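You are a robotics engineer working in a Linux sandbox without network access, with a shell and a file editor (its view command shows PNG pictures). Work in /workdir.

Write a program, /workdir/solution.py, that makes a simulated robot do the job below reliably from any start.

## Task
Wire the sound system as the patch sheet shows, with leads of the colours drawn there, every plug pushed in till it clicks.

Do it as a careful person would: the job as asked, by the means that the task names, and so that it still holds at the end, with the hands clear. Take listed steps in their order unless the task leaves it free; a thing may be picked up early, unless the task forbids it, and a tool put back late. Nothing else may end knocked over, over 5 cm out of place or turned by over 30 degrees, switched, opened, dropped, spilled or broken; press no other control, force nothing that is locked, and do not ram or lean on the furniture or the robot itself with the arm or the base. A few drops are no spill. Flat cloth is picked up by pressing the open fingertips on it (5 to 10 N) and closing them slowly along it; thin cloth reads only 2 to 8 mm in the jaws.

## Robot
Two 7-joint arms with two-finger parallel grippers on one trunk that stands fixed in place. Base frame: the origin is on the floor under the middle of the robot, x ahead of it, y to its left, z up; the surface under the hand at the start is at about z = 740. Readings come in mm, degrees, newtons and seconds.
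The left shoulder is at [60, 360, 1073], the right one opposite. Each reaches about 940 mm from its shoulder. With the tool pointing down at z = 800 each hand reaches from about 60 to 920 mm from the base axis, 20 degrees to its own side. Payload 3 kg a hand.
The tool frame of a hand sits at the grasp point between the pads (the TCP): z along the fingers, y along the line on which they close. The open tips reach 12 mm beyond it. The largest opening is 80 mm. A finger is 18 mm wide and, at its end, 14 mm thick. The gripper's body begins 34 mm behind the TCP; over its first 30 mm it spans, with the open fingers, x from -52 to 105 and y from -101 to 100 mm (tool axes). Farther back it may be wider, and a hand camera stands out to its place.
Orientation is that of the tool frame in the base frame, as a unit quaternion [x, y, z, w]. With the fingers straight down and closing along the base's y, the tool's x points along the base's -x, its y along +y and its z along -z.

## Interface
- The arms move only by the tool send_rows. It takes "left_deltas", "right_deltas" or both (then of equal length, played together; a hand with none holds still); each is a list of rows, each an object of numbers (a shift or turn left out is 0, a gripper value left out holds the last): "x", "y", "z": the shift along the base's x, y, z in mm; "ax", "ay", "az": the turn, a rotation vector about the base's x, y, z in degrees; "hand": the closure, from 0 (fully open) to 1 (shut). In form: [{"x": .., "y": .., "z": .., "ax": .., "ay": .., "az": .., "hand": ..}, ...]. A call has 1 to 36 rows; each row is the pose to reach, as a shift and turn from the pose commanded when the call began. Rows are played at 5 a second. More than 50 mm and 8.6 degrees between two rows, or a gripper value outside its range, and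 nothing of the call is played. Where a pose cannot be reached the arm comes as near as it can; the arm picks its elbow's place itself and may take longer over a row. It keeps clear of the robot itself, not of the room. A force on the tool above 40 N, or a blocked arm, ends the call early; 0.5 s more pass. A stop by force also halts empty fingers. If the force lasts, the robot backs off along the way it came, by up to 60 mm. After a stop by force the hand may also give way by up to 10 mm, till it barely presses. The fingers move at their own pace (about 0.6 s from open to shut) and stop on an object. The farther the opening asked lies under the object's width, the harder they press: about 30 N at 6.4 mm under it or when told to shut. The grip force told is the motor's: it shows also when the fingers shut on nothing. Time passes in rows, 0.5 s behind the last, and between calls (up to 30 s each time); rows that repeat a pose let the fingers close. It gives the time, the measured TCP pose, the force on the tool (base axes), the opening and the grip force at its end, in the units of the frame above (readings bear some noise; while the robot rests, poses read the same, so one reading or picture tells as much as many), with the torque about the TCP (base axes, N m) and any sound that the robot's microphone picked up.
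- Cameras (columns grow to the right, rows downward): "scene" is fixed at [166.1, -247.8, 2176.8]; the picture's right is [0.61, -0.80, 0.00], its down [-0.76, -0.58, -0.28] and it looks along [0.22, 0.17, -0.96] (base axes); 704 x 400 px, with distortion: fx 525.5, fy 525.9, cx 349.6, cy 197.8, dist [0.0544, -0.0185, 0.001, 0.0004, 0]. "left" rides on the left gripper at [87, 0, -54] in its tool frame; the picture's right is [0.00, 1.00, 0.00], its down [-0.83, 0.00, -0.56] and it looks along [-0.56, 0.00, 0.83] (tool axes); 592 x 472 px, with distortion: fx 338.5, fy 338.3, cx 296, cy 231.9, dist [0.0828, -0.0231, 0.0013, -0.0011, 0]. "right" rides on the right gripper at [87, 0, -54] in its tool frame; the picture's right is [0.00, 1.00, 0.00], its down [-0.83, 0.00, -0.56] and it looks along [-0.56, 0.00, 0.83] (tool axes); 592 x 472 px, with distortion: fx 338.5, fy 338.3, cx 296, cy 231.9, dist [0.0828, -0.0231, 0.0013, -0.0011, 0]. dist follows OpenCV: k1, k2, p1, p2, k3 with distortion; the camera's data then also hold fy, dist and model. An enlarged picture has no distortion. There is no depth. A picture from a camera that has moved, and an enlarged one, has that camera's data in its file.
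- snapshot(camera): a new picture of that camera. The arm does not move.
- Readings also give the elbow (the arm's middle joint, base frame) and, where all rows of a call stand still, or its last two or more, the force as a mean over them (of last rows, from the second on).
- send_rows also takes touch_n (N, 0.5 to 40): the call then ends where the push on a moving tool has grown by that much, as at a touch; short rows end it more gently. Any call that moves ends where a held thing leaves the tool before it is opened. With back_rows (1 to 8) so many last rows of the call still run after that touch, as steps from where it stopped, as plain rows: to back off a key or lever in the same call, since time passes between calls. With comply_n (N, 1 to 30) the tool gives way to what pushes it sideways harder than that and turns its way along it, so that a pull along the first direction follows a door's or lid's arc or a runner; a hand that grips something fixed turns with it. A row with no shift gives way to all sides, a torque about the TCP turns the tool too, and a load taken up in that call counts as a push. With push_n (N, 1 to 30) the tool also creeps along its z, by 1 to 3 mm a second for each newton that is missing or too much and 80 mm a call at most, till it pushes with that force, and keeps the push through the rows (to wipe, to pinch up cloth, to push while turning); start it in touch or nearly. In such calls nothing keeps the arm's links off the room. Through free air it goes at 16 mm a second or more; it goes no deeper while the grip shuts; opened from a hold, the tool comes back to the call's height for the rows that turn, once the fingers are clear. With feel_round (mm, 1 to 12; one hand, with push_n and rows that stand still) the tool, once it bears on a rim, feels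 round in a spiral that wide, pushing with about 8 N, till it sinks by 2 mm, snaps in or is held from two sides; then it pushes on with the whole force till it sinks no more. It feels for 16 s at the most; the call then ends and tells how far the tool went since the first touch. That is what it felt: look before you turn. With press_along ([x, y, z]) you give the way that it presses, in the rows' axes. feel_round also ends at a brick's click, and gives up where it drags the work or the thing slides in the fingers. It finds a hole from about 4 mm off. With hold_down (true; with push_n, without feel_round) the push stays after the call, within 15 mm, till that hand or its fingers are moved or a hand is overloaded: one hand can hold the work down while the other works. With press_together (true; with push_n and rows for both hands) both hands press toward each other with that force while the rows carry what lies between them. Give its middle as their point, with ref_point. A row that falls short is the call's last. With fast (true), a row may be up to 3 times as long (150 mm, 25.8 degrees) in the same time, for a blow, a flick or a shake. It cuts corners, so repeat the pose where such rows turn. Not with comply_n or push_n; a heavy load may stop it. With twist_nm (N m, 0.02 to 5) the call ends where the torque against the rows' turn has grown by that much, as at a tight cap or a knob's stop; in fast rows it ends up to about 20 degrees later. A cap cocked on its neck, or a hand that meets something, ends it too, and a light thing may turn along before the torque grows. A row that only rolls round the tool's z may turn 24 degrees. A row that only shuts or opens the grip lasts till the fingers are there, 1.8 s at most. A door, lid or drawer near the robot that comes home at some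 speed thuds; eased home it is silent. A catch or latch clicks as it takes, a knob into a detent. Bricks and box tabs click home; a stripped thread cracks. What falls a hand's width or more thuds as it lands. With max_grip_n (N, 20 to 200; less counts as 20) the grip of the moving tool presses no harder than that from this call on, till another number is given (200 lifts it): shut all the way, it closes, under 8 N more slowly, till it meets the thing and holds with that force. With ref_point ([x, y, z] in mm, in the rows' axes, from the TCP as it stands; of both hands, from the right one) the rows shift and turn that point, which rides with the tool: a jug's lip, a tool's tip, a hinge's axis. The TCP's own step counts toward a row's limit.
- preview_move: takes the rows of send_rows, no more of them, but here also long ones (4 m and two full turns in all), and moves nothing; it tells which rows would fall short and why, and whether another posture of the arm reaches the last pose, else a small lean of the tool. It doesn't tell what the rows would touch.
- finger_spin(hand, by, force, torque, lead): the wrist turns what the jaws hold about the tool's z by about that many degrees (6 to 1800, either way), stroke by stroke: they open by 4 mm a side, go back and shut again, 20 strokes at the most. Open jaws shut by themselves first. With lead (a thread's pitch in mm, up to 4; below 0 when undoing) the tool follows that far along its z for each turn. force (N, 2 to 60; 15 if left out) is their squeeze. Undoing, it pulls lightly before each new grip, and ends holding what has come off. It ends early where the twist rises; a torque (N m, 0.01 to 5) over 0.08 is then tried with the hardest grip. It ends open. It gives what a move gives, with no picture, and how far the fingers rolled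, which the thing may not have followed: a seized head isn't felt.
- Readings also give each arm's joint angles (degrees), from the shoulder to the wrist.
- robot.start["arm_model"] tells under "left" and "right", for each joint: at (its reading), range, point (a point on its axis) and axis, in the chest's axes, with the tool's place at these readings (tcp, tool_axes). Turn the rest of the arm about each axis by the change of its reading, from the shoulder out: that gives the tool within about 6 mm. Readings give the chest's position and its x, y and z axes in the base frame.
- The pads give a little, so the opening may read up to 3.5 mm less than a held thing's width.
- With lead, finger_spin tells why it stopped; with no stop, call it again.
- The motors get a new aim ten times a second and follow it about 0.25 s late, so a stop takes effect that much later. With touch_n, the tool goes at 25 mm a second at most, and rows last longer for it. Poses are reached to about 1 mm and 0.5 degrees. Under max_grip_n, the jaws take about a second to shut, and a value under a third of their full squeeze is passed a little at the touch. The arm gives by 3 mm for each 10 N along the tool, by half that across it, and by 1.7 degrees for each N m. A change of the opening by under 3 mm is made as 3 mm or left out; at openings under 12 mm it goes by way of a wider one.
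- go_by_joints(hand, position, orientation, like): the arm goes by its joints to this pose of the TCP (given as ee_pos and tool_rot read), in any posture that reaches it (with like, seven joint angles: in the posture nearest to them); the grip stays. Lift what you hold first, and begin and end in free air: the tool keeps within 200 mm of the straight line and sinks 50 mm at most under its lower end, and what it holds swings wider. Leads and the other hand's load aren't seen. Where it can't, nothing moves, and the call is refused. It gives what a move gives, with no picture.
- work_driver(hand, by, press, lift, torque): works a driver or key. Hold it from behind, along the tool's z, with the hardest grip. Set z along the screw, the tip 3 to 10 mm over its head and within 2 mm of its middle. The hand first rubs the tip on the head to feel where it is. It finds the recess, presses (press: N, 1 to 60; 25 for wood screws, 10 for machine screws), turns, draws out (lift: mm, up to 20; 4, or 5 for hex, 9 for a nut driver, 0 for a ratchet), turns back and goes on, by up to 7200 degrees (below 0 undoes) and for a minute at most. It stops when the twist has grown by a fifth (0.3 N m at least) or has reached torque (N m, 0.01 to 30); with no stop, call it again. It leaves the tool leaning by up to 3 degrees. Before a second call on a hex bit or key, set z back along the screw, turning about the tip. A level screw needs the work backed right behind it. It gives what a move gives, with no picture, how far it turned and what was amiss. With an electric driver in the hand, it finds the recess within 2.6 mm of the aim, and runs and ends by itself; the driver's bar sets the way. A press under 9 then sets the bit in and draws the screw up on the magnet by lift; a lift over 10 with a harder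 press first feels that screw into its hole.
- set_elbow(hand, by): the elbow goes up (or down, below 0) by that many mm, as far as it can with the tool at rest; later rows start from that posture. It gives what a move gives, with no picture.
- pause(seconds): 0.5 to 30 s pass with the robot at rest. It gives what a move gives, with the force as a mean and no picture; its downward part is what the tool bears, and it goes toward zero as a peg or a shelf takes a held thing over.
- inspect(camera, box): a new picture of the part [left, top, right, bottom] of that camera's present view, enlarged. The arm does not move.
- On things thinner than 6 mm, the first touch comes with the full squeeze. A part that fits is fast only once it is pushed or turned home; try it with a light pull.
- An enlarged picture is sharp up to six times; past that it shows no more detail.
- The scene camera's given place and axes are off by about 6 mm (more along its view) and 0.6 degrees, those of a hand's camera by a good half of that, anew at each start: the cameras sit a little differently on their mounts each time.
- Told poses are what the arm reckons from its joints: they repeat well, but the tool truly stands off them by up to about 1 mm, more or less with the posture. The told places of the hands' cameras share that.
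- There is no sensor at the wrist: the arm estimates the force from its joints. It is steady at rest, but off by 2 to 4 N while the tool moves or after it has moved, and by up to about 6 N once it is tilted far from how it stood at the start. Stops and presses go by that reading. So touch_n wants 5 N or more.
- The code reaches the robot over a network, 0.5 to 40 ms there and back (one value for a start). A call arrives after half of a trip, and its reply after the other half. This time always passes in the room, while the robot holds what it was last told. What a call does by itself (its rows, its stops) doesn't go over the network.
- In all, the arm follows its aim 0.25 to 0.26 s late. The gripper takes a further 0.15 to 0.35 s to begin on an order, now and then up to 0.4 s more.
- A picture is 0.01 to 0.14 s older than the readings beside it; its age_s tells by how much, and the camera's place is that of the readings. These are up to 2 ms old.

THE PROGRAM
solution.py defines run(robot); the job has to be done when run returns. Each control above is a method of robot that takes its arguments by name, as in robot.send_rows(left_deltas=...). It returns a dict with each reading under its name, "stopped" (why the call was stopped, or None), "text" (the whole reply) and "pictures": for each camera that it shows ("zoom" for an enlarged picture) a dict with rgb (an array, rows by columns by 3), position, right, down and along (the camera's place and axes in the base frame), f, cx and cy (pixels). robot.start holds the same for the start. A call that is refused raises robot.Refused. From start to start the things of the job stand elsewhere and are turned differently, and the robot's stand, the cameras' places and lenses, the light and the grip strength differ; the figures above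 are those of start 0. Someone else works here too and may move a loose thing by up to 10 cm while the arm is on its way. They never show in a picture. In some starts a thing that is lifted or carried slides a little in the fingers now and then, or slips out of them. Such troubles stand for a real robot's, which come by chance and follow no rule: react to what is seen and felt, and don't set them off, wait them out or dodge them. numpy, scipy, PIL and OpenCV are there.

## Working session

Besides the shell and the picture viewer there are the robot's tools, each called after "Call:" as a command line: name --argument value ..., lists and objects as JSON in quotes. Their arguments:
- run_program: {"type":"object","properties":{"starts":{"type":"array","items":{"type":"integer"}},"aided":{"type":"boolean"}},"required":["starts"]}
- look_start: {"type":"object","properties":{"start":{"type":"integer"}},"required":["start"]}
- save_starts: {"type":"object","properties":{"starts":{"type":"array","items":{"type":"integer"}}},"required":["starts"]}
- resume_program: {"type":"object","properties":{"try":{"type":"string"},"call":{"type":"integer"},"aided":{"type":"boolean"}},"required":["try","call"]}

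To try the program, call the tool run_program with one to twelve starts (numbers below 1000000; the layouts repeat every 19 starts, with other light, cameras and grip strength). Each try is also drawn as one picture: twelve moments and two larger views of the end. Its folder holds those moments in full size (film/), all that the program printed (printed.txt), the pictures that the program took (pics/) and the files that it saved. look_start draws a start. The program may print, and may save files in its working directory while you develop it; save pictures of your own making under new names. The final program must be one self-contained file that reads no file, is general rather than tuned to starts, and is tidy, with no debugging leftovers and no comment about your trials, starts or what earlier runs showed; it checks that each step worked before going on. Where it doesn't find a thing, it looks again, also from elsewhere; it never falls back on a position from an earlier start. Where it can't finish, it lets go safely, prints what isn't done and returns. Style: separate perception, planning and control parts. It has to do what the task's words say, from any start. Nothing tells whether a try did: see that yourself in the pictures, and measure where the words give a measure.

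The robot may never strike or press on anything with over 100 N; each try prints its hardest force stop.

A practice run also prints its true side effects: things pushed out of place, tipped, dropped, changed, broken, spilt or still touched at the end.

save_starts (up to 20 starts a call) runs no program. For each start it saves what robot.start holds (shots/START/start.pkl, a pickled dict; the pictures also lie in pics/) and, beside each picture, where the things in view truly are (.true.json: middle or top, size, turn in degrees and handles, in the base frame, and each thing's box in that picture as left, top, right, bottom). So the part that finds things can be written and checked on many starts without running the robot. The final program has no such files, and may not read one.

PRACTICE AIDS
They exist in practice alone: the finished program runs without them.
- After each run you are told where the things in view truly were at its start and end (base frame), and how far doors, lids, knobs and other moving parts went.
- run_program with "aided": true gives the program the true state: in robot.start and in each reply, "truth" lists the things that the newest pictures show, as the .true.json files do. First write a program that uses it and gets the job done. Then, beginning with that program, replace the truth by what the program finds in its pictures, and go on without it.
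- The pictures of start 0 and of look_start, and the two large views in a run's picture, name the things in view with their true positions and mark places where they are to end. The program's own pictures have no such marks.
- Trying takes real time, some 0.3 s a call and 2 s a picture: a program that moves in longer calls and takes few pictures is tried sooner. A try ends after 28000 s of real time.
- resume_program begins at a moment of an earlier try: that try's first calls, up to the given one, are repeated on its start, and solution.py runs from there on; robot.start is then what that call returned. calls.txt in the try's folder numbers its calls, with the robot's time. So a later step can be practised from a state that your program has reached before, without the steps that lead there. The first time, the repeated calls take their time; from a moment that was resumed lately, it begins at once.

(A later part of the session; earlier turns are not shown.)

```bash
cd /workdir && cat src/d_leads.py
```

```text
# ----------------------------------------------------------------------------------------------
# Perception: plugs and cords on the table
# ----------------------------------------------------------------------------------------------

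@dataclass(eq=False)
class Plug:
    position: np.ndarray      # the barrel's middle
    yaw: float                # toward the tip
    colour: int
    score: float = 1.0

    def point(self, along, across=0.0):
        along, across = np.asarray(along, float)[..., None], np.asarray(across, float)[..., None]
        return self.position + along * heading(self.yaw) + across * heading(self.yaw + 90)

    def overlaps(self, other):
        """Whether the two would have their barrels or their boots in one place."""
        return any(np.linalg.norm(self.point(along)[:2] - other.point(along)[:2]) < gap for along, gap in ((0, 14), (-20, 7)))


def seated_plug(box, index, colour):
    return Plug(box.socket(index) - SHOULDER_AT * heading(box.yaw), box.yaw, colour)


@dataclass(eq=False)
class TableMap:
    """What lies on the table, as layers that run from 0 to 1. Rows run along x, columns along y."""
    corner: np.ndarray
    step: float
    tints: list               # a layer for each colour of lead
    dark: np.ndarray          # the plugs' black boots
    metal: np.ndarray         # their pins
    seen: np.ndarray
    view: View = None

    BARREL = grid(np.linspace(-13, 13, 9), np.linspace(-6, 6, 5))
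    AROUND = np.r_[grid(np.linspace(-12, 12, 5), [-10.5, 10.5]), grid([-18.5, 18.5], [-7, -5, 5, 7])]
    COLLAR = grid([17.5, 21, 25, 29], [-2, 0, 2])
    PIN = grid(np.linspace(26, 46, 6), [-1.5, 0, 1.5])
    BOOT = grid([-18, -20, -22], [-1, 0, 1])
    CORD = grid([-28, -31, -34], [0])

    def __post_init__(self):
        self.coloured = np.max(self.tints, 0)

    def cells(self, points):
        return (np.asarray(points)[..., :2] - self.corner[:2]) / self.step

    def points(self, mask):
        return self.corner[:2] + self.step * np.argwhere(mask)

    def read(self, layer, points):
        cells = self.cells(points)
        return sample(layer, cells[..., 0], cells[..., 1])

    def as_seen(self, plug):
        """Where a raised plug shows in the map."""
        return Plug(self.view.at_height(plug.position, self.corner[2]), plug.yaw, plug.colour)

    def lifted(self, layer, height):
        """A layer as it would lie if all that it shows were at this height over the table."""
        camera = self.view.position
        scale = (camera[2] - self.corner[2]) / (camera[2] - TABLE_Z - height)
        row, column = self.cells(camera) * (1 - scale)
        return cv2.warpAffine(layer, np.array([[scale, 0, column], [0, scale, row]]), layer.shape[::-1],
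                              flags=cv2.INTER_LINEAR | cv2.WARP_INVERSE_MAP)

    def outline(self, balls):
        """The cells that these balls (x, y, z, radius) cover."""
        cover = np.zeros(self.seen.shape, np.uint8)
        for cell, radius in zip(self.cells(self.view.at_height(balls[:, :3], self.corner[2])), balls[:, 3]):
            cv2.circle(cover, (round(4 * cell[1]), round(4 * cell[0])), round(4 * radius / self.step), 1, -1, shift=2)
        return cover

    def widths(self, colour, cord):
        """How wide that colour shows across each point of a cord in space."""
        path = self.view.at_height(cord, self.corner[2])[:, :2]
        return self.read(self.tints[colour], beside(path, np.arange(-10.0, 10.1))).sum(1)

    def plug_scores(self, colour, poses):
        """How much a plug of this colour shows at each pose (x, y, yaw); 1.8 at the most."""
        cos, sin = (f(np.radians(poses[:, 2:])) for f in (np.cos, np.sin))

        def mean(layer, spots):
            points = np.stack([poses[:, :1] + cos * spots[:, 0] - sin * spots[:, 1],
                               poses[:, 1:2] + sin * spots[:, 0] + cos * spots[:, 1]], -1)
            return self.read(layer, points).mean(1)

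        own = self.tints[colour]
        barrel = 0.4 * mean(own, self.BARREL) + 0.6 * np.minimum(mean(self.coloured, self.BARREL),
                                                                 2 * mean(own, self.BARREL))
        return (barrel ** 2 - 0.4 * mean(own, self.AROUND) - 0.3 * mean(own, self.COLLAR) + 0.4 * mean(self.metal, self.PIN)
                + 0.25 * mean(self.dark, self.BOOT) - 0.1 * mean(own, self.BOOT) + 0.15 * mean(self.coloured, self.CORD))

    def find_plugs(self, colour):
        """The plugs of a colour that show in the map, the clearest first."""
        thick = cv2.GaussianBlur(self.tints[colour], (0, 0), 4.5 / self.step)
        seeds = self.points((thick > 0.55) & (thick == ndimage.maximum_filter(thick, int(9 / self.step))))
        coarse = np.array([(along * np.cos(np.radians(yaw)), along * np.sin(np.radians(yaw)), yaw)
                           for yaw in range(0, 360, 8) for along in range(-12, 13, 2)])
        moves = np.array(list(itertools.product((0, -1, 1, -2, 2), repeat=3)))
        found = []
        for seed in seeds:
            poses = coarse + np.r_[seed, 0]
            for size in ([1.5, 1.5, 4], [0.7, 0.7, 2], [0.3, 0.3, 0.8], [0, 0, 0]):
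                scores = self.plug_scores(colour, poses)
                pose = poses[np.argmax(scores)]
                poses = pose + moves * size
            found.append(Plug(np.r_[pose[:2], self.corner[2]], float(wrap(pose[2])), colour, float(scores.max())))
        plugs = []
        for plug in sorted(found, key=lambda plug: -plug.score):
            if plug.score > 1.1 and not any(plug.overlaps(other) for other in plugs):
                plugs.append(plug)
        return plugs

    def follow_cord(self, plug, others, length=520.0):
        """Follows a plug's cord, which is stiff, through its crossings.

        Gives for each of the other plugs that it may lead to a list of (cost, path), and the best open path.
        """
        stride, turns = 4.0, np.radians(np.arange(-20.0, 20.1, 2.5))
        own = cv2.GaussianBlur(self.tints[plug.colour], (0, 0), 1.2 / self.step)
        ridge = np.minimum(own / 0.8, 1.0)
        hidden = np.maximum(self.coloured - self.tints[plug.colour], ~self.seen).astype(np.float32)
        price = (3.0 * (1 - ridge) ** 2 * (1 - 0.85 * cv2.dilate(hidden, np.ones((5, 5))))).astype(np.float32)
        angle = np.radians(plug.yaw + 180 + np.array([-8.0, 0.0, 8.0]).repeat(3))
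        place = plug.point(np.full(9, BOOT_END_AT), np.tile([-1.5, 0, 1.5], 3))[:, :2]
        cost, bend = np.zeros(9), np.zeros(9)
        places, parents, arrivals = [place], [], {other: [] for other in others}

        def path_to(level, index):
            path = []
            for k in range(level, -1, -1):
                path.append(places[k][index])
                index = parents[k - 1][index] if k else 0
            return np.array(path[::-1])

        open_end = 12
        for level in range(1, int(length / stride)):
            parent = np.repeat(np.arange(len(cost)), len(turns))
            turn = np.tile(turns, len(cost))
            angle = angle[parent] + turn
            step = stride * np.c_[np.cos(angle), np.sin(angle)]
            place = place[parent] + step
            met = self.read(price, np.stack([place, place - step / 2], 1)).mean(1)
            cost = cost[parent] + met + 6.0 * turn ** 2 + 10.0 * (turn - bend[parent]) ** 2
            bend = 0.6 * bend[parent] + 0.4 * turn
            order = np.argsort(cost)
            order = order[cost[order] < cost[order[0]] + 14]
            keys = np.round(np.c_[place[order] / 1.5, angle[order] / 0.07]).astype(np.int64) @ [1 << 40, 1 << 20, 1]
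            keep = order[np.sort(np.unique(keys, return_index=True)[1])[:900]]
            place, angle, cost, bend = place[keep], angle[keep], cost[keep], bend[keep]
            places.append(place)
            parents.append(parent[keep])
            if self.read(ridge, place[:1])[0] > 0.5 and cost[0] < 6 + 0.3 * level and level * stride < CORD_LENGTH + 50:
                open_end = max(level, open_end)
            for other in others:
                miss = np.linalg.norm(place - other.point(BOOT_END_AT - 2)[:2], axis=1)
                skew = np.abs(wrap(np.degrees(angle) - other.yaw))
                total = np.where((miss < 5) & (skew < 35), cost + (miss / 4) ** 2 + (skew / 20) ** 2, np.inf)
                if np.isfinite(total.min()):
                    arrivals[other].append((float(total.min()), path_to(level, int(np.argmin(total)))))
        return arrivals, path_to(open_end, 0)


def map_table(view, hues, units, middle, size, step):
    """A picture laid flat on the level plane through middle and split into layers; these units are left out."""
    corner = middle - np.r_[size, 0.0] / 2
    shape = tuple(int(length / step) for length in size)
    image, seen = view.flatten(corner, [step, 0, 0], [0, step, 0], shape)
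    cover = np.zeros(shape, np.uint8)
    for box in units:
        half = box.half_width() + 3
        corners = [box.front().point(left, before, up)
                   for left in (-half, half) for before in (1.0, -400.0) for up in (0.0, UNIT_HEIGHT)]
        cells = (view.at_height(corners, corner[2]) - corner)[:, 1::-1] / step
        cv2.fillConvexPoly(cover, cv2.convexHull(cells.astype(np.int32)), 1)
    seen &= cover == 0
    hue, saturation, value = hsv(cv2.GaussianBlur(balanced(image, seen), (0, 0), 0.7 / step))
    tints = []
    for tint in hues:
        near = np.clip((32 - np.abs(wrap(hue - tint))) / 12, 0, 1) * np.clip((value - 0.12) / 0.1, 0, 1) * seen
        full = max(np.percentile(np.r_[saturation[(near > 0.9) & (saturation > 0.3)], 0.5], 70), 0.45)
        tints.append((near * np.clip((saturation / full - 0.4) / 0.35, 0, 1)).astype(np.float32))
    plain = ((1 - np.max(tints, 0)) * seen).astype(np.float32)
    around = cv2.morphologyEx(value, cv2.MORPH_CLOSE, cv2.getStructuringElement(cv2.MORPH_ELLIPSE, (int(13 / step),) * 2))
    darker = (1 - value / (around + 1e-3)) * (around > 0.4)
    dark, metal = (np.clip((darker - least) / span, 0, 1) * plain for least, span in ((0.3, 0.25), (0.04, 0.16)))
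    table = TableMap(corner, step, tints, dark, metal, seen, view)
    table.image = balanced(image, seen)  #D
    return table


def seat_shift(view, hues, box, index, colour):
    """How far the plug in a socket is from where it should be, seen from above. None if no plug shows there."""
    home = seated_plug(box, index, colour)
    table = map_table(view, hues, [], home.point(-10), (180, 150), 0.5)
    places = home.point(*grid(np.arange(-26.0, 22.1, 0.5), np.arange(-12.0, 12.1)).T)
    scores = table.plug_scores(colour, np.c_[places[:, :2], np.full(len(places), box.yaw)])
    print('   seat', index, places[np.argmax(scores)] - home.position, scores.max().round(2))  #D
    return np.median(places[scores > scores.max() - 0.01], 0) - home.position if scores.max() > 0.7 else None


def cheapest_way(costs):
    """The index of the cheapest smooth way through a stack of layers of costs, one cell in each."""
    steps = grid(np.arange(-1, 2), np.arange(-2, 3))
    tolls, totals = 0.08 * (steps ** 2).sum(1), [costs[0]]
    for layer in costs[1:]:
        padded = np.pad(totals[-1], 2, constant_values=np.inf)
        totals.append(layer + np.min([np.roll(padded, step, (0, 1)) + toll for step, toll in zip(steps, tolls)], 0)[2:-2, 2:-2])
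    cells = [np.array(np.unravel_index(np.argmin(totals[-1]), totals[-1].shape))]
    for total in totals[-2::-1]:
        near = np.clip(cells[-1] + steps, 0, np.array(total.shape) - 1)
        cells.append(near[np.argmin(total[tuple(near.T)] + tolls)])
    return np.arange(len(costs)), *np.array(cells[::-1]).T


class Relief:
    """Maps of one part of the table from three sides, joined to tell how high things are."""
    HEIGHTS = np.arange(-10.0, 59.0, 2.0)

    def __init__(self, tables):
        self.tables = tables
        self.bare = [np.clip(table.seen - table.coloured - table.dark, 0, 1) for table in tables]

    def _most(self, layers, height):
        """What at least two of the maps show at one place of this height."""
        a, b, c = (table.lifted(layer, height) for table, layer in zip(self.tables, layers))
        return np.maximum(np.minimum(a, b), np.minimum(np.maximum(a, b), c))

    def _filled(self, layers, height):
        """The same, where the third doesn't see the bare table either."""
        bare = np.max([table.lifted(layer, height) for table, layer in zip(self.tables, self.bare)], 0)
        return np.minimum(self._most(layers, height), 1 - bare)

    def lying(self):
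        """The map of what lies on the table itself."""
        tints = [np.max([self._filled(layers, height) for height in (0.0, 2.5, 5.0, 7.5)], 0)
                 for layers in zip(*(table.tints for table in self.tables))]
        dark, metal, seen = (self._most(layers, BARREL_RADIUS) for layers in zip(
            *((table.dark, table.metal, table.seen.astype(np.float32)) for table in self.tables)))
        return TableMap(self.tables[0].corner, self.tables[0].step, tints, dark, metal, seen > 0.5)

    def course(self, lead):
        """The lead's cord in space, as (x, y, height over the table) every 4 mm, and where it shows alone."""
        colour = lead.plugs[0].colour
        flat = np.insert(beside(resampled(lead.path, 4.0), np.arange(-4.0, 4.1)), 2, TABLE_Z + LYING_HEIGHT, axis=2)
        points = np.stack([lead.view.at_height(flat, TABLE_Z + height) for height in np.arange(2.0, 75.0, 1.5)], 2)
        misfit = 0.003 * (points[..., 2] - TABLE_Z)
        for table in self.tables:
            own = table.tints[colour]
            price = 1 - cv2.GaussianBlur(own + 0.5 * (table.coloured - own) + 0.5 * ~table.seen, (0, 0), 1.5 / table.step)
            misfit += table.read(price.astype(np.float32), table.view.at_height(points, table.corner[2]))
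        cord = ndimage.uniform_filter1d(points[cheapest_way(misfit)], 3, axis=0, mode="nearest")
        widths = np.sort([table.widths(colour, cord) for table in self.tables], 0)
        return cord - TABLE_Z * UP, (widths[1] > 3.0) & (widths[2] < 6.8)

    def others(self, plug, cord):
        """The cords and barrels but for this plug and its cord, as (x, y, height over the table)."""
        balls = [np.insert(resampled(cord, 2.0) + TABLE_Z * UP, 3, CORD_RADIUS + 3.0, axis=1)]
        barrel = plug.point(*grid(np.arange(-14.0, 14.1, 2.0), [-5.0, 0.0, 5.0]).T)[:, :2]
        balls += [np.c_[barrel, np.tile([TABLE_Z + height, 5.0], (len(barrel), 1))] for height in (3.0, 8.0, 13.0)]
        filled = False
        for colour, layers in enumerate(zip(*(table.tints for table in self.tables))):
            if colour == plug.colour:
                layers = [layer * (1 - table.outline(np.concatenate(balls))) for table, layer in zip(self.tables, layers)]
            filled = filled | np.stack([self._filled(layers, height) > 0.5 for height in self.HEIGHTS], -1)
        edges = np.diff(filled.astype(np.int8), prepend=0, append=0)
        bottom, top = np.argwhere(edges > 0), np.argwhere(edges < 0)
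        heights = (self.HEIGHTS[bottom[:, 2]] + self.HEIGHTS[top[:, 2] - 1]) / 2
        points = np.c_[self.tables[0].corner[:2] + self.tables[0].step * bottom[:, :2], heights]
        return points[(heights > -4) & (heights < SOCKET_HEIGHT + 6)]


def over_barrel(plug, others):
    """The stretch of a cord that shows at both ends of a barrel, but not against the barrel's like colour."""
    along, across = local(others, plug.position, plug.yaw)
    ends = [others[(side * along > 12) & (side * along < 32) & (np.abs(across) < 13) & (others[:, 2] > 9)]
            for side in (-1, 1)]
    if min(map(len, ends)) < 20:
        return others[:0]
    return beside(resampled(np.array([np.median(end, 0) for end in ends]), 1.0), np.arange(-2.0, 2.1)).reshape(-1, 3)


@dataclass(eq=False)
class Lead:
    """Two plugs and the cord from the first to the second, as they show in the map of a view."""
    plugs: tuple
    path: np.ndarray
    cost: float
    view: View

    def reversed(self):
        return Lead(self.plugs[::-1], self.path[::-1], self.cost, self.view)


def trace_leads(table, anchors, loose):
    """The likeliest cord between every two of the plugs, and from each of them to a plug that doesn't show."""
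    leads, ends = {}, anchors + loose
    for end in ends:
        arrivals, path = table.follow_cord(end, [other for other in ends if other is not end])
        yaw = yaw_of(path[-1] - path[-3])
        unseen = Plug(np.r_[path[-1], end.position[2]] - BOOT_END_AT * heading(yaw), yaw, end.colour, 0.0)
        leads[frozenset([end])] = Lead((end, unseen), path, 25.0, table.view)
        for other, routes in arrivals.items():
            stretch, spread = (1.02, 22.0) if end in anchors or other in anchors else (1.0, 10.0)
            for cost, path in routes:
                cost += 4.0 * np.log1p(((path_length(path) - stretch * CORD_LENGTH) / spread) ** 2)
                key = frozenset((end, other))
                if key not in leads or cost < leads[key].cost:
                    leads[key] = Lead((end, other), path, cost, table.view)
    for first, second in itertools.combinations(ends, 2):
        key = frozenset((first, second))
        if key not in leads or leads[key].cost > 30.0:
            parts = leads[frozenset([first])].path, leads[frozenset([second])].path[::-1]
            leads[key] = Lead((first, second), np.concatenate(parts), 30.0, table.view)
    return leads


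def pairings(ends, leads, count):
    """Every way to make count leads of the plugs; a plug may be left over as a false one."""
    if count == 0:
        yield []
    elif ends:
        yield from pairings(ends[1:], leads, count)
        for other in ends:
            for rest in pairings([end for end in ends[1:] if end is not other], leads, count - 1):
                yield [leads[frozenset((ends[0], other))]] + rest


def sort_out(table, anchors, loose, count, before):
    """Which plugs belong together. anchors are seated ends, before the plugs of the last look.

    Gives how certain the answer is, and the leads.
    """
    def price(leads):
        plugs = [plug for lead in leads for plug in lead.plugs]
        total = sum(lead.cost + 12.0 * max(1.4 - plug.score, 0) * (plug in loose) for lead in leads for plug in lead.plugs) / 2
        untouched = [plug for lead in leads if anchors and not set(anchors) & set(lead.plugs) for plug in lead.plugs]
        return (total + 20.0 * sum(plug.score - 1.1 for plug in loose if plug not in plugs)
                + sum(min([np.linalg.norm(plug.position - old.position) / 20 for old in before] + [1.5]) for plug in untouched))

    options = [leads for leads in pairings(anchors + loose, trace_leads(table, anchors, loose), count)
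               if sum(bool(set(anchors) & set(lead.plugs)) for lead in leads) == len(anchors)]
    options.sort(key=price)
    if not options:
        return -np.inf, []
    margin = min([price(other) - price(options[0]) for other in options[1:2]] + [20.0])
    return margin - 30.0 * sum(plug.score == 0 for lead in options[0] for plug in lead.plugs), options[0]
```

```bash
cd /workdir && cat src/e_plan.py src/y_arm.py src/dbg.py
```

```text
# ----------------------------------------------------------------------------------------------
# Planning
# ----------------------------------------------------------------------------------------------

BARREL_GRIP_Z = TABLE_Z + 14.5
CORD_GRIP_Z = TABLE_Z + 13.6
CORD_OPENING = 14.0
FINGER_THICKNESS = 14.0
FINGERTIP = 13.0              # below the TCP


@dataclass
class Grasp:
    """Where the hand takes hold; along is that place on the plug, or on the cord behind it.

    Under raised cords the shut fingers come down at a gate, a shift from there, and slide in at
    the height hover, which pushes the cords aside.
    """
    position: np.ndarray
    yaw: float
    tilt: float
    opening: float
    along: float = 0.0
    hover: float = 0.0
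    gate: np.ndarray = field(default_factory=lambda: np.zeros(3))

    def pose(self):
        return Pose(self.position, tool_rotation(self.yaw, self.tilt))


class Reach:
    """Which poses the arms reach with ease."""

    def __init__(self, start):
        self.chest, axes = np.array(start["chest position"]), np.array(start["chest axes"])
        self.shoulders = {hand: self.chest + np.array(start["arm_model"][hand]["point"][1]) @ axes for hand in HANDS}

    def strain(self, hand, *poses):
        """0 in the middle of the arm's range and 1 at its end, for the worst of the poses."""
        strains = []
        for pose in poses:
            axis = pose.rotation.apply(UP)
            arm = pose.position - 207.0 * axis - self.shoulders[hand]
            stretch = np.linalg.norm(arm - 88.0 * unit(arm - (arm @ axis) * axis))
            twist = wrap(yaw_of(-pose.rotation.apply([1.0, 0, 0])) - yaw_of(arm) - 20.0)
            across = (pose.position - self.shoulders[hand]) @ unit(self.chest - self.shoulders[hand])
            strains += [abs(stretch - 465.0) / 235.0, abs(twist) / 125.0, (across - 260.0) / 350.0]
        return max(strains)

    def best_hand(self, *poses):
        return min(HANDS, key=lambda hand: self.strain(hand, *poses))

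    def reaches(self, *poses):
        return self.strain(self.best_hand(*poses), *poses) < 1.0

    def first_within(self, hand, poses):
        """The first of the poses that the hand reaches, or else the easiest."""
        return min(poses, key=lambda pose: max(self.strain(hand, pose), 1.0))


def hand_underside(opening):
    """Points on the lower faces of the gripper's body, its camera and its fingers, in the tool frame."""
    inner = opening / 2
    faces = [(-30, 30, 0, 50, -34), (-22, 22, 50, 102, -34), (-52, -25, 0, 16, -44), (70, 105, 0, 22, -43),
             (-9, 9, inner, inner + FINGER_THICKNESS, 12), (-11, 11, inner, inner + 26, -15)]
    points = np.concatenate([np.insert(grid(np.linspace(x0, x1, 7), np.r_[np.arange(y0, y1, 5.0), y1]), 2, z, axis=1)
                             for x0, x1, y0, y1, z in faces])
    return np.r_[points, points * [1, -1, 1]]


def meets_units(pose, opening, units, plugged):
    """Whether the hand, come down from above, would meet a unit or a plug that is in."""
    points = pose.to_base(hand_underside(opening))
    for number, box in enumerate(units):
        left, before, height = box.front().left(points), box.front().before(points), points[:, 2] - box.middle[2]
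        if np.any((before < 4) & (np.abs(left) < box.half_width() + 4) & (points[:, 2] < TABLE_Z + UNIT_HEIGHT + 3)):
            return True
        for index in (index for owner, index in plugged if owner == number):
            aside = np.abs(left - box.front().left(box.socket(index)))
            for length, half_width, top in ((35.5, 10, 9), (46, 6, 3), (62, 5, -8)):
                if np.any((before < length) & (aside < half_width) & (height < top)):
                    return True
    return False


class Surroundings:
    """One plug, its cord and what else may be in the way of the fingers there."""

    def __init__(self, relief, lead, row, units, plugged):
        self.row, self.units, self.plugged = row, units, plugged
        table, self.plug = relief.lying(), lead.plugs[0]
        plugs = [plug for colour in range(len(table.tints)) for plug in table.find_plugs(colour)]
        same = [plug for plug in plugs if plug.colour == self.plug.colour
                and np.linalg.norm(plug.position - self.plug.position) < 14]
        self.lies_flat, self.plug = bool(same), (same + [self.plug])[0]
        self.cord, self.plain = relief.course(lead)
        bare = grid(np.r_[BOOT_END_AT:-BARREL_HALF, BARREL_HALF:TIP_AT], np.arange(-3.0, 3.1))
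        others = relief.others(self.plug, self.cord)
        others = np.concatenate([others, over_barrel(self.plug, others)] + [
            plug.point(*bare.T) - TABLE_Z * UP for plug in plugs if plug is not self.plug])
        own = beside(resampled(self.cord, 1.0), np.arange(-2.0, 2.1))
        self.points = np.r_[others, own.reshape(-1, 3)]         # one for each square mm
        self.along = np.r_[np.full(len(others), -np.inf), BOOT_END_AT - np.arange(len(own)).repeat(5)]

    def _areas(self, grasp, among, box, shifts=np.zeros((1, 2))):
        """The area of these points in a box (back, ahead, half width) round the grasp, for each shift of it."""
        tips = grasp.position[2] - TABLE_Z - FINGERTIP
        among = among & (np.abs(self.along - grasp.along) > 80) & (self.points[:, 2] > tips - 5.5)
        along, across = local(self.points[among], grasp.position, grasp.yaw)
        near = np.hypot(along, across) < np.abs(box).sum() + np.linalg.norm(shifts, axis=1).max()
        along, across = along[near] - shifts[:, :1], across[near] - shifts[:, 1:]
        return ((along > box[0]) & (along < box[1]) & (np.abs(across) < box[2])).sum(1)

    def _under_fingers(self, grasp, among):
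        return self._areas(grasp, among, (-12, 13, grasp.opening / 2 + FINGER_THICKNESS + 2.5))[0]

    def _find_gate(self, grasp, hover, length):
        """Gives the grasp a way in and out if it needs one; length is how far the load sticks out ahead.

        Returns the area of what is still in the way.
        """
        height = self.points[:, 2]
        stuck = (height < hover + 3) | (self.row.before(self.points) < 60)
        everything, load = np.full(len(height), True), (0, length, 9)
        blocked = self._under_fingers(grasp, stuck)
        pushed = self._under_fingers(grasp, ~stuck) + self._areas(grasp, everything, load)[0]
        if pushed < 5:
            return blocked
        shifts = grid(np.arange(-96.0, 31.0, 6.0), np.arange(-60.0, 61.0, 6.0))
        raised = height > hover - 6
        covering = everything if self._areas(grasp, ~raised, load)[0] > 5 else raised
        left = self._areas(grasp, raised, (-14, 15, 18), shifts) + self._areas(grasp, covering, (0, length + 3, 11), shifts)
        for k in np.argsort(left + 0.3 * np.linalg.norm(shifts, axis=1))[:25]:
            gate = shifts[k, 0] * heading(grasp.yaw) + shifts[k, 1] * heading(grasp.yaw + 90)
            if (self.row.before(grasp.position + gate + length * heading(grasp.yaw)) > 12
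                    and not meets_units(grasp.pose().shifted(gate + 4 * UP), 16.0, self.units, self.plugged)):
                grasp.gate, grasp.hover = gate, hover
                return blocked + left[k]
        return blocked + pushed

    def barrel_grasp(self, reaches):
        """The best grasp of the barrel and the area of what is in its way, or (None, inf).

        The fingers may stand askew, since they turn the plug into line as they close.
        """
        options, height = [], self.points[:, 2]
        for along, tilt, skew, opening in itertools.product((-2, -5, -8, 2), (12, 16), range(-28, 29, 7), (35, 28, 23)):
            grasp = Grasp(np.r_[self.plug.point(along)[:2], BARREL_GRIP_Z], self.plug.yaw + skew, tilt, opening, along)
            fits = opening > 20 + 0.42 * abs(skew) and (abs(skew) < 15 or abs(along) < 3)
            if self.lies_flat and fits and reaches(grasp):
                area = self._under_fingers(grasp, height < 21) + 0.02 * self._under_fingers(grasp, height >= 21)
                options.append((area + (abs(along + 2) + abs(skew) + abs(28 - opening)) / 3 + (tilt - 12) / 2, grasp))
        for _, grasp in sorted(options, key=lambda option: option[0]):
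            if not meets_units(grasp.pose(), grasp.opening, self.units, self.plugged):
                return grasp, self._find_gate(grasp, 18.0, TIP_AT - grasp.along + 2)
        return None, np.inf

    def cord_grasps(self, reach):
        """The grasps of the cord, on the table or over it, with nothing else at its height under the fingers."""
        for k in range(3, min(len(self.cord) - 4, 75), 2):
            spot, tangent = self.cord[k], unit(self.cord[k - 3] - self.cord[k + 3])
            position = np.r_[spot[:2], max(CORD_GRIP_Z, TABLE_Z + spot[2] + 3.0 + 8.0 * (spot[2] < 9))]
            for turn in (0, 180, -25, 25, 155, 205) if self.plain[k - 2:k + 3].all() and abs(tangent[2]) < 0.55 else ():
                grasp = Grasp(position, wrap(yaw_of(tangent) + turn), 4.0, CORD_OPENING + 8 * bool(turn % 180),
                              BOOT_END_AT - 4.0 * k)
                if (reach.reaches(grasp.pose()) and self._under_fingers(grasp, self.points[:, 2] < spot[2] + 11.5) < 6
                        and not meets_units(grasp.pose(), grasp.opening, self.units, self.plugged)):
                    yield grasp
                    break

    def _lift(self, grasp):
        """How high the fingertips may take the cord: over the other cords, unless one of them lies across it."""
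        line = np.r_[self.plug.point(np.arange(TIP_AT, BOOT_END_AT, -4.0)) - TABLE_Z * UP + 6 * UP, self.cord]
        line = line[np.abs(TIP_AT - 4.0 * np.arange(len(line)) - grasp.along) < 110]
        others = self.points[np.abs(self.along - grasp.along) > 160]
        gaps, nearest = cKDTree(line[:, :2]).query(others[:, :2])
        covered = np.sum((gaps < 4) & (others[:, 2] > line[nearest, 2] + 3)) > 10
        return grasp.position[2] - TABLE_Z - FINGERTIP + 9.0 if covered else SOCKET_HEIGHT + 4.0

    def _fetch_costs(self, grasp, goals, lift):
        """For each goal, how badly the plug and its cord would lie and how much the fingers would sweep along."""
        def room(places, among):
            return cKDTree(np.r_[self.points[among, :2], [[-1e4, 0]]]).query(places)[0]

        row, boot, start, length = self.row, self.cord[0, :2], grasp.position[:2], BOOT_END_AT - grasp.along
        far = np.linalg.norm(goals - boot, axis=1, keepdims=True)
        towed = (goals - boot) * np.maximum(1 - (np.linalg.norm(start - boot) + length) / 2 / far, 0)
        stiff = np.clip(1.4 - length / 100, 0, 1)
        boots = boot + stiff * (goals - start) + (1 - stiff) * towed
        pointing = (boots - goals) / np.linalg.norm(boots - goals + 1e-6, axis=1, keepdims=True)
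        lead = boots + np.array([74, 50, 30, 15, -30, -60])[:, None, None] * pointing
        staying = self.along < 110 - CORD_LENGTH
        crowding = np.maximum(0, [24, 28, 44, 44, 28, 24] - room(lead, staying).T) @ [0.7, 1, 1, 1, 0.4, 0.3]
        swept = np.maximum(0, 24 - room(np.linspace(start, goals, 9)[2:], staying & (self.points[:, 2] > lift - 4))).sum(0)
        skew = np.degrees(np.arccos(np.clip(pointing @ heading(row.yaw)[:2], -1, 1)))
        sides = [row.left(box.middle) + side * (box.half_width() + 110) for box in self.units for side in (-1, 1)]
        astray = sum(np.abs(row.left(places) - np.clip(row.left(places), min(sides), max(sides))) for places in (lead[0], goals))
        return (crowding + 1.5 * swept + np.maximum(0, 28 - room(goals, staying)) + 0.4 * np.maximum(0, skew - 40)
                + np.maximum(0, np.abs(row.before(lead[2]) - 180) - 50) + 3.0 * np.maximum(0, row.before(goals) - 320)
                + 2.0 * astray + 0.05 * np.linalg.norm(goals - start, axis=1) + 0.1 * length)

    def fetch_plan(self, reach, anchor, rng):
        """A grasp of the cord, the pose to take it to so that the plug comes to lie free, and the fingertips' height.

        anchor is where the cord's other end is fixed, if it is. Gives None if there is no such grasp.
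        """
        shifts = grid(np.arange(-180.0, 61.0, 20.0), np.arange(-180.0, 181.0, 20.0))
        shifts = shifts[np.linalg.norm(shifts, axis=1) > 35] @ [heading(self.row.yaw)[:2], heading(self.row.yaw + 90)[:2]]
        options = []
        for grasp in self.cord_grasps(reach):
            lift, goals = self._lift(grasp), grasp.position[:2] + shifts
            costs = (self._fetch_costs(grasp, goals, lift) + rng.uniform(0, 3, len(goals)) + rng.uniform(0, 10)
                     + 0.1 * self._under_fingers(grasp, self.points[:, 2] > 0) + grasp.opening)
            if anchor is not None:
                costs[np.linalg.norm(goals - anchor[:2], axis=1) > CORD_LENGTH + grasp.along - 20] = np.inf
            options += [(costs[k], grasp, goals[k], lift) for k in np.argsort(costs)[:4] if np.isfinite(costs[k])]
        for cost, grasp, goal, lift in sorted(options, key=lambda option: option[0]):
            goal = Pose(np.r_[goal, CORD_GRIP_Z + 3], grasp.pose().rotation)
            if (reach.reaches(grasp.pose(), goal) and not meets_units(goal, grasp.opening + 4, self.units, self.plugged)
                    and self._find_gate(grasp, grasp.position[2] - TABLE_Z - 2.5, 0.0) < 6):
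                self.cost = cost  #D
                return grasp, goal, lift
        return None


def first_plugs(leads, links, places, plugged, row):
    """By which plug and in which socket a lead may be begun, so that few plugs end up under a cord.

    links are all of one colour. Gives a cost, the lead with that plug first, and the socket; the best come first.
    """
    def shade(plug, label):
        return max(0.0, 1 - abs(row.left(plug.position) - row.left(places[label])) / SOCKET_PITCH)

    def within(place, among):
        """How far a place lies behind the cord of one of these links, where that has little slack."""
        spans = [np.sort([row.left(places[end]) for end in link.ends]) - row.left(place) for link in among]
        return max([np.clip(min(-low, high) / SOCKET_PITCH, 0, 1) for low, high in spans if high - low > 0.7 * CORD_LENGTH] + [0])

    loose = [plug for lead in leads for plug in lead.plugs]
    wired = [link for link in links if link.ends[0] in plugged]
    hemmed = {plug: within(plug.position, wired) * (row.before(plug.position) < 160) for plug in loose}
    options = {}
    for lead, link, first in itertools.product(leads, [link for link in links if link not in wired], (0, 1)):
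        lead = lead if turning(lead.path) > 0 else lead.reversed()
        lead, (near, far) = (lead.reversed(), link.ends[::-1]) if first else (lead, link.ends)
        plug, partner = lead.plugs
        cost = 2 * shade(partner, near) + sum(shade(partner, label) for label in plugged)
        cost += sum(shade(other, link.ends[0]) + shade(other, link.ends[1]) + 2 * within(other.position, [link])
                    for other in loose if other not in lead.plugs)
        cost += 0.5 * max((shade(plug, label) for label in plugged), default=0.0) + 9.0 * (plug.score == 0)
        cost += 5 * hemmed[plug] * (1 - within(places[near], wired))
        cost += (2 * np.linalg.norm(plug.position - places[near]) + np.linalg.norm(partner.position - places[far])) / 400
        if plug not in options or cost < options[plug][0]:
            options[plug] = cost, lead, near
    return sorted(options.values(), key=lambda option: option[0])


# ----------------------------------------------------------------------------------------------
# Control: the arms
# ----------------------------------------------------------------------------------------------

class Snagged(Exception):
    """A hand can't be moved without towing something."""


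class Arms:
    """Moves the hands along straight lines and keeps the newest readings."""
    MAX_ROWS = 36
    GIVE = 0.37               # of the arm, in mm for each newton
    OUT_OF_CORDS = TABLE_Z + 255.0      # no cord that is plugged at both ends reaches the fingers here
    EASY_POSTURE = [10.0, 0.0, 0.0, 130.0, 0.0, 70.0, 15.0]

    def __init__(self, robot):
        self.robot = robot
        self.reading = robot.start
        self.aim = {hand: self.pose(hand) for hand in HANDS}
        self.mount = {hand: np.zeros(6) for hand in HANDS}

    def pose(self, hand):
        return Pose(np.array(self.reading[hand + "_ee_pos"], float),
                    Rotation.from_quat(self.reading[hand + "_tool_rot"]))

    def opening(self, hand):
        return self.reading[hand + "_gripper_width"]

    def look(self, hand, box=None):
        if box is None:
            reply = self.robot.snapshot(camera=hand)
            self.truth = reply.get("truth")  #D
            return View(reply["pictures"][hand], self.mount[hand])
        return View(self.robot.inspect(camera=hand, box=box)["pictures"]["zoom"], self.mount[hand])

    def _steps(self, hand, poses, stride):
        steps, last = [], self.aim[hand]
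        for pose in poses:
            shift = pose.position - last.position
            turn = (pose.rotation * last.rotation.inv()).as_rotvec()
            count = int(np.ceil(max(np.linalg.norm(shift) / stride, np.degrees(np.linalg.norm(turn)) / 8.0, 1)))
            steps += [Pose(last.position + shift * k / count, Rotation.from_rotvec(turn * k / count) * last.rotation)
                      for k in range(1, count + 1)]
            last = pose
        return steps

    def _rows(self, hand, steps, opening):
        rows = []
        for step in steps:
            shift = step.position - self.aim[hand].position
            turn = (step.rotation * self.aim[hand].rotation.inv()).as_rotvec(degrees=True)
            rows.append({k: float(v) for k, v in zip(("x", "y", "z", "ax", "ay", "az"), (*shift, *turn))})
            if opening is not None:
                rows[-1]["hand"] = float(np.clip(1 - opening / FULL_OPENING, 0, 1))
        return rows

    def follow(self, paths, opening=None, stride=46.0, rest=0, **options):
        """Takes each named hand through its poses. Returns whether nothing stopped them."""
        steps = {hand: self._steps(hand, poses, stride) for hand, poses in paths.items()}
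        count = max(map(len, steps.values())) + rest
        steps = {hand: path + path[-1:] * (count - len(path)) for hand, path in steps.items()}
        for first in range(0, count, self.MAX_ROWS):
            parts = {hand: path[first:first + self.MAX_ROWS] for hand, path in steps.items()}
            rows = {hand + "_deltas": self._rows(hand, part, opening) for hand, part in parts.items()}
            self.reading = self.robot.send_rows(**rows, **options)
            DBG.move(self, parts, options)  #D
            for hand, part in parts.items():
                self._update_aim(hand, part[-1], self.reading["stopped"] or "push_n" in options)
            if self.reading["stopped"]:
                return False
        return True

    def _update_aim(self, hand, asked, changed):
        """Keeps track of the commanded pose, from which rows count. Under load the hand stands off it."""
        reached, force = self.pose(hand), np.array(self.reading[hand + "_force"], float)
        load = np.linalg.norm(force)
        if changed or np.linalg.norm(reached.position - asked.position) > 1.5 + 1.6 * self.GIVE * load:
            asked = reached.shifted(-self.GIVE * force * (load > 6.0))
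        self.aim[hand] = asked

    def move(self, hand, *poses, **options):
        return self.follow({hand: poses or [self.aim[hand]]}, **options)

    def unwind(self, hand):
        """Turns the first and third joints back once they have drifted apart. The hand must be in free air."""
        angles, aim = self.reading[hand + "_joint angles"], self.aim[hand]
        if abs(angles[0] - angles[2]) > 60:
            with contextlib.suppress(self.robot.Refused):
                self.reading = self.robot.go_by_joints(hand=hand, position=aim.position.tolist(),
                                                       orientation=aim.rotation.as_quat().tolist(), like=self.EASY_POSTURE)
                self._update_aim(hand, aim, False)
            print('UNWIND', hand, angles, self.reading[hand + "_joint angles"], self.reading["t"], (self.pose(hand).position - aim.position).round(1))  #D

    def press(self, hand, way, force, sway=0.0, **options):
        """Presses along a level direction, circling by sway meanwhile. Returns whether something clicked."""
        here = self.aim[hand]
        ring = [here.shifted(sway * (np.cos(angle) * UP + np.sin(angle) * np.cross(UP, way)))
                for angle in np.linspace(0, 2 * np.pi, 9) if sway]
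        self.move(hand, *ring, here, rest=3, push_n=force, press_along=[float(v) for v in way], **options)
        return any(word in str(self.reading.get("heard")) for word in ("snap", "click"))

    def come_down(self, hand, pose, opening=None):
        """Lowers the hand to a pose, gently at the end. Returns whether it got there."""
        height = self.aim[hand].position[2] - pose.position[2]
        if height < 50 or self.move(hand, pose.shifted(50 * UP), opening=opening):
            self.move(hand, *(pose.shifted(rest * UP) for rest in (4.0, 2.0, 1.0, 0.0)), opening=opening, stride=5.0,
                      touch_n=9.0)
        return self.pose(hand).position[2] - pose.position[2] < 3.0

    def grip(self, hand):
        self.move(hand, opening=0.0)
        return self.opening(hand)

    def rise(self, hand, z):
        self.move(hand, self.aim[hand].shifted(max(z - self.aim[hand].position[2], 0.0) * UP))

    def withdraw(self, hand, opening, way):
        """Opens the fingers a little and draws them out slowly, up and against way, so that any cord slides off."""
        self.move(hand, self.pose(hand), opening=opening)
        for aside in (40.0, -80.0, 110.0, -140.0, 70.0):
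            rest = max(self.OUT_OF_CORDS - self.aim[hand].position[2], 0.0)
            if self.move(hand, self.aim[hand].shifted(rest * (UP - 0.2 * way)), stride=10.0, touch_n=7.0):
                return
            print('SNAG', self.pose(hand).position, self.reading[hand + "_force"])  #D
            self.move(hand, self.aim[hand].shifted(aside * np.cross(UP, way) - 10 * UP), stride=10.0, touch_n=7.0)
        raise Snagged(f"a cord hangs on the {hand} hand")


import builtins, pickle, time
_LOG = open('log.txt', 'w') if __name__ != 'lib' else None
def print(*a, **k):
    if _LOG is None: return builtins.print(*a, **k)
    builtins.print(*a, **k, file=_LOG); _LOG.flush()
    if a and isinstance(a[0], str) and a[0].startswith(('Not done', 'All leads', 'SUMMARY')): builtins.print(*a, **k)
np.set_printoptions(precision=2, suppress=True, linewidth=200)


class DBG:
    n = 0
    t0 = time.time()
    @staticmethod
    def move(arms, parts, options):
        st = arms.reading
        for h, part in parts.items():
            e = np.array(st[h + '_ee_pos']) - part[-1].position
            r = (Rotation.from_quat(st[h + '_tool_rot']) * part[-1].rotation.inv()).as_rotvec(degrees=True)
            ex = [l for l in st['text'].split('\n') if not l.startswith(('left_', 'right_', 'chest', 't:')) and 'joints allow' not in l]
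            print(f"   t{st['t']} {h[0]} n{len(part)} {part[-1].position.round(1)} e{e.round(1)} r{r.round(1)} F{st[h+'_force']} w{st[h+'_gripper_width']} j{np.round(st[h+'_joint angles']).astype(int).tolist()}", {k: v for k, v in options.items() if k != 'press_along'} or '', [x[:130] for x in ex] or '')
    @staticmethod
    def save(name, obj):
        DBG.n += 1
        pickle.dump(obj, open(f'd{DBG.n:03d}_{name}.pkl', 'wb'))
        return DBG.n
    @staticmethod
    def state(job, view):
        return dict(picture=view.picture, mount=job.arms.mount[job.working], mounts=job.arms.mount, hand=job.working, plugged=dict(job.plugged), hues=job.sheet.hues,
                    units=[(u.middle, u.yaw, u.count, u.pitch) for u in job.units], row=(job.row.origin, job.row.yaw), t=job.arms.reading['t'],
                    truth=getattr(job.arms, 'truth', None), last_seen={c: [(p.position, p.yaw) for p in l] for c, l in job.last_seen.items()})
    @staticmethod
    def scan(job, view, colour, begun, ends, leads, certainty):
        ix = lambda p: ends.index(p) if p in ends else -1
        n = DBG.save('scan', dict(DBG.state(job, view), colour=colour, begun=begun, ends=[(p.position, p.yaw, p.score) for p in ends],
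                              leads=[([ix(p) for p in l.plugs], l.path, l.cost) for l in leads]))
        print('SCAN', n, colour, begun, [(*p.position[:2].round().astype(int).tolist(), round(p.yaw), round(p.score, 2)) for p in ends],
              '->', [([ix(p) for p in l.plugs], round(float(l.cost), 1), round(path_length(l.path))) for l in leads], round(certainty, 1))
    @staticmethod
    def close(job, views, lead):
        p = lead.plugs[0]
        n = DBG.save('close', dict(DBG.state(job, views[-1]), pictures=[v.picture for v in views], colour=p.colour, plug=(p.position, p.yaw, p.score), path=lead.path, eye=(lead.view.picture, lead.view.position)))
        T = [t for t in (job.arms.truth or []) if t['name'] == 'jack plug']
        print('CLOSE', n, [(t['centre'], t.get('yaw'), t.get('tilt')) for t in T if np.linalg.norm(t['centre'] - p.point(12)) < 25])
    @staticmethod
    def held(job, hand, grasp, label):
        view = job.arms.look(hand)
        pose = job.arms.pose(hand)
        n = DBG.save('held', dict(DBG.state(job, view), label=label, grasp=(grasp.position, grasp.yaw, grasp.tilt, grasp.opening, grasp.along), pose=(pose.position, pose.rotation.as_quat())))
        T = [t for t in (job.arms.truth or []) if t['name'] == 'jack plug']
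        if T:
            u = job.units[label[0]]
            want = pose.position + (12 - grasp.along) * heading(u.yaw) - (grasp.position[2] - TABLE_Z - 8) * UP
            t = min(T, key=lambda t: np.linalg.norm(t['centre'] - want))
            print('HELD', n, (t['centre'] - want).round(1), {k: v for k, v in t.items() if k not in ('centre', 'name', 'box')})
    @staticmethod
    def end(job):
        for left in (120, -200):
            view = job.look_from(viewing_pose(job.row.point(left, 100), job.row.yaw, -20, 380))
            DBG.save('end', DBG.state(job, view))
    @staticmethod
    def finish():
        L = open('log.txt').read()
        print('SUMMARY', {k: L.count(k) for k in ('STEP', 'SCAN', 'FETCH', 'MISSED', 'PUSH', 'snap', 'RESEAT', 'SNAG', 'TRACK', 'pop', 'thud')}, 'real', round(time.time() - DBG.t0))
```

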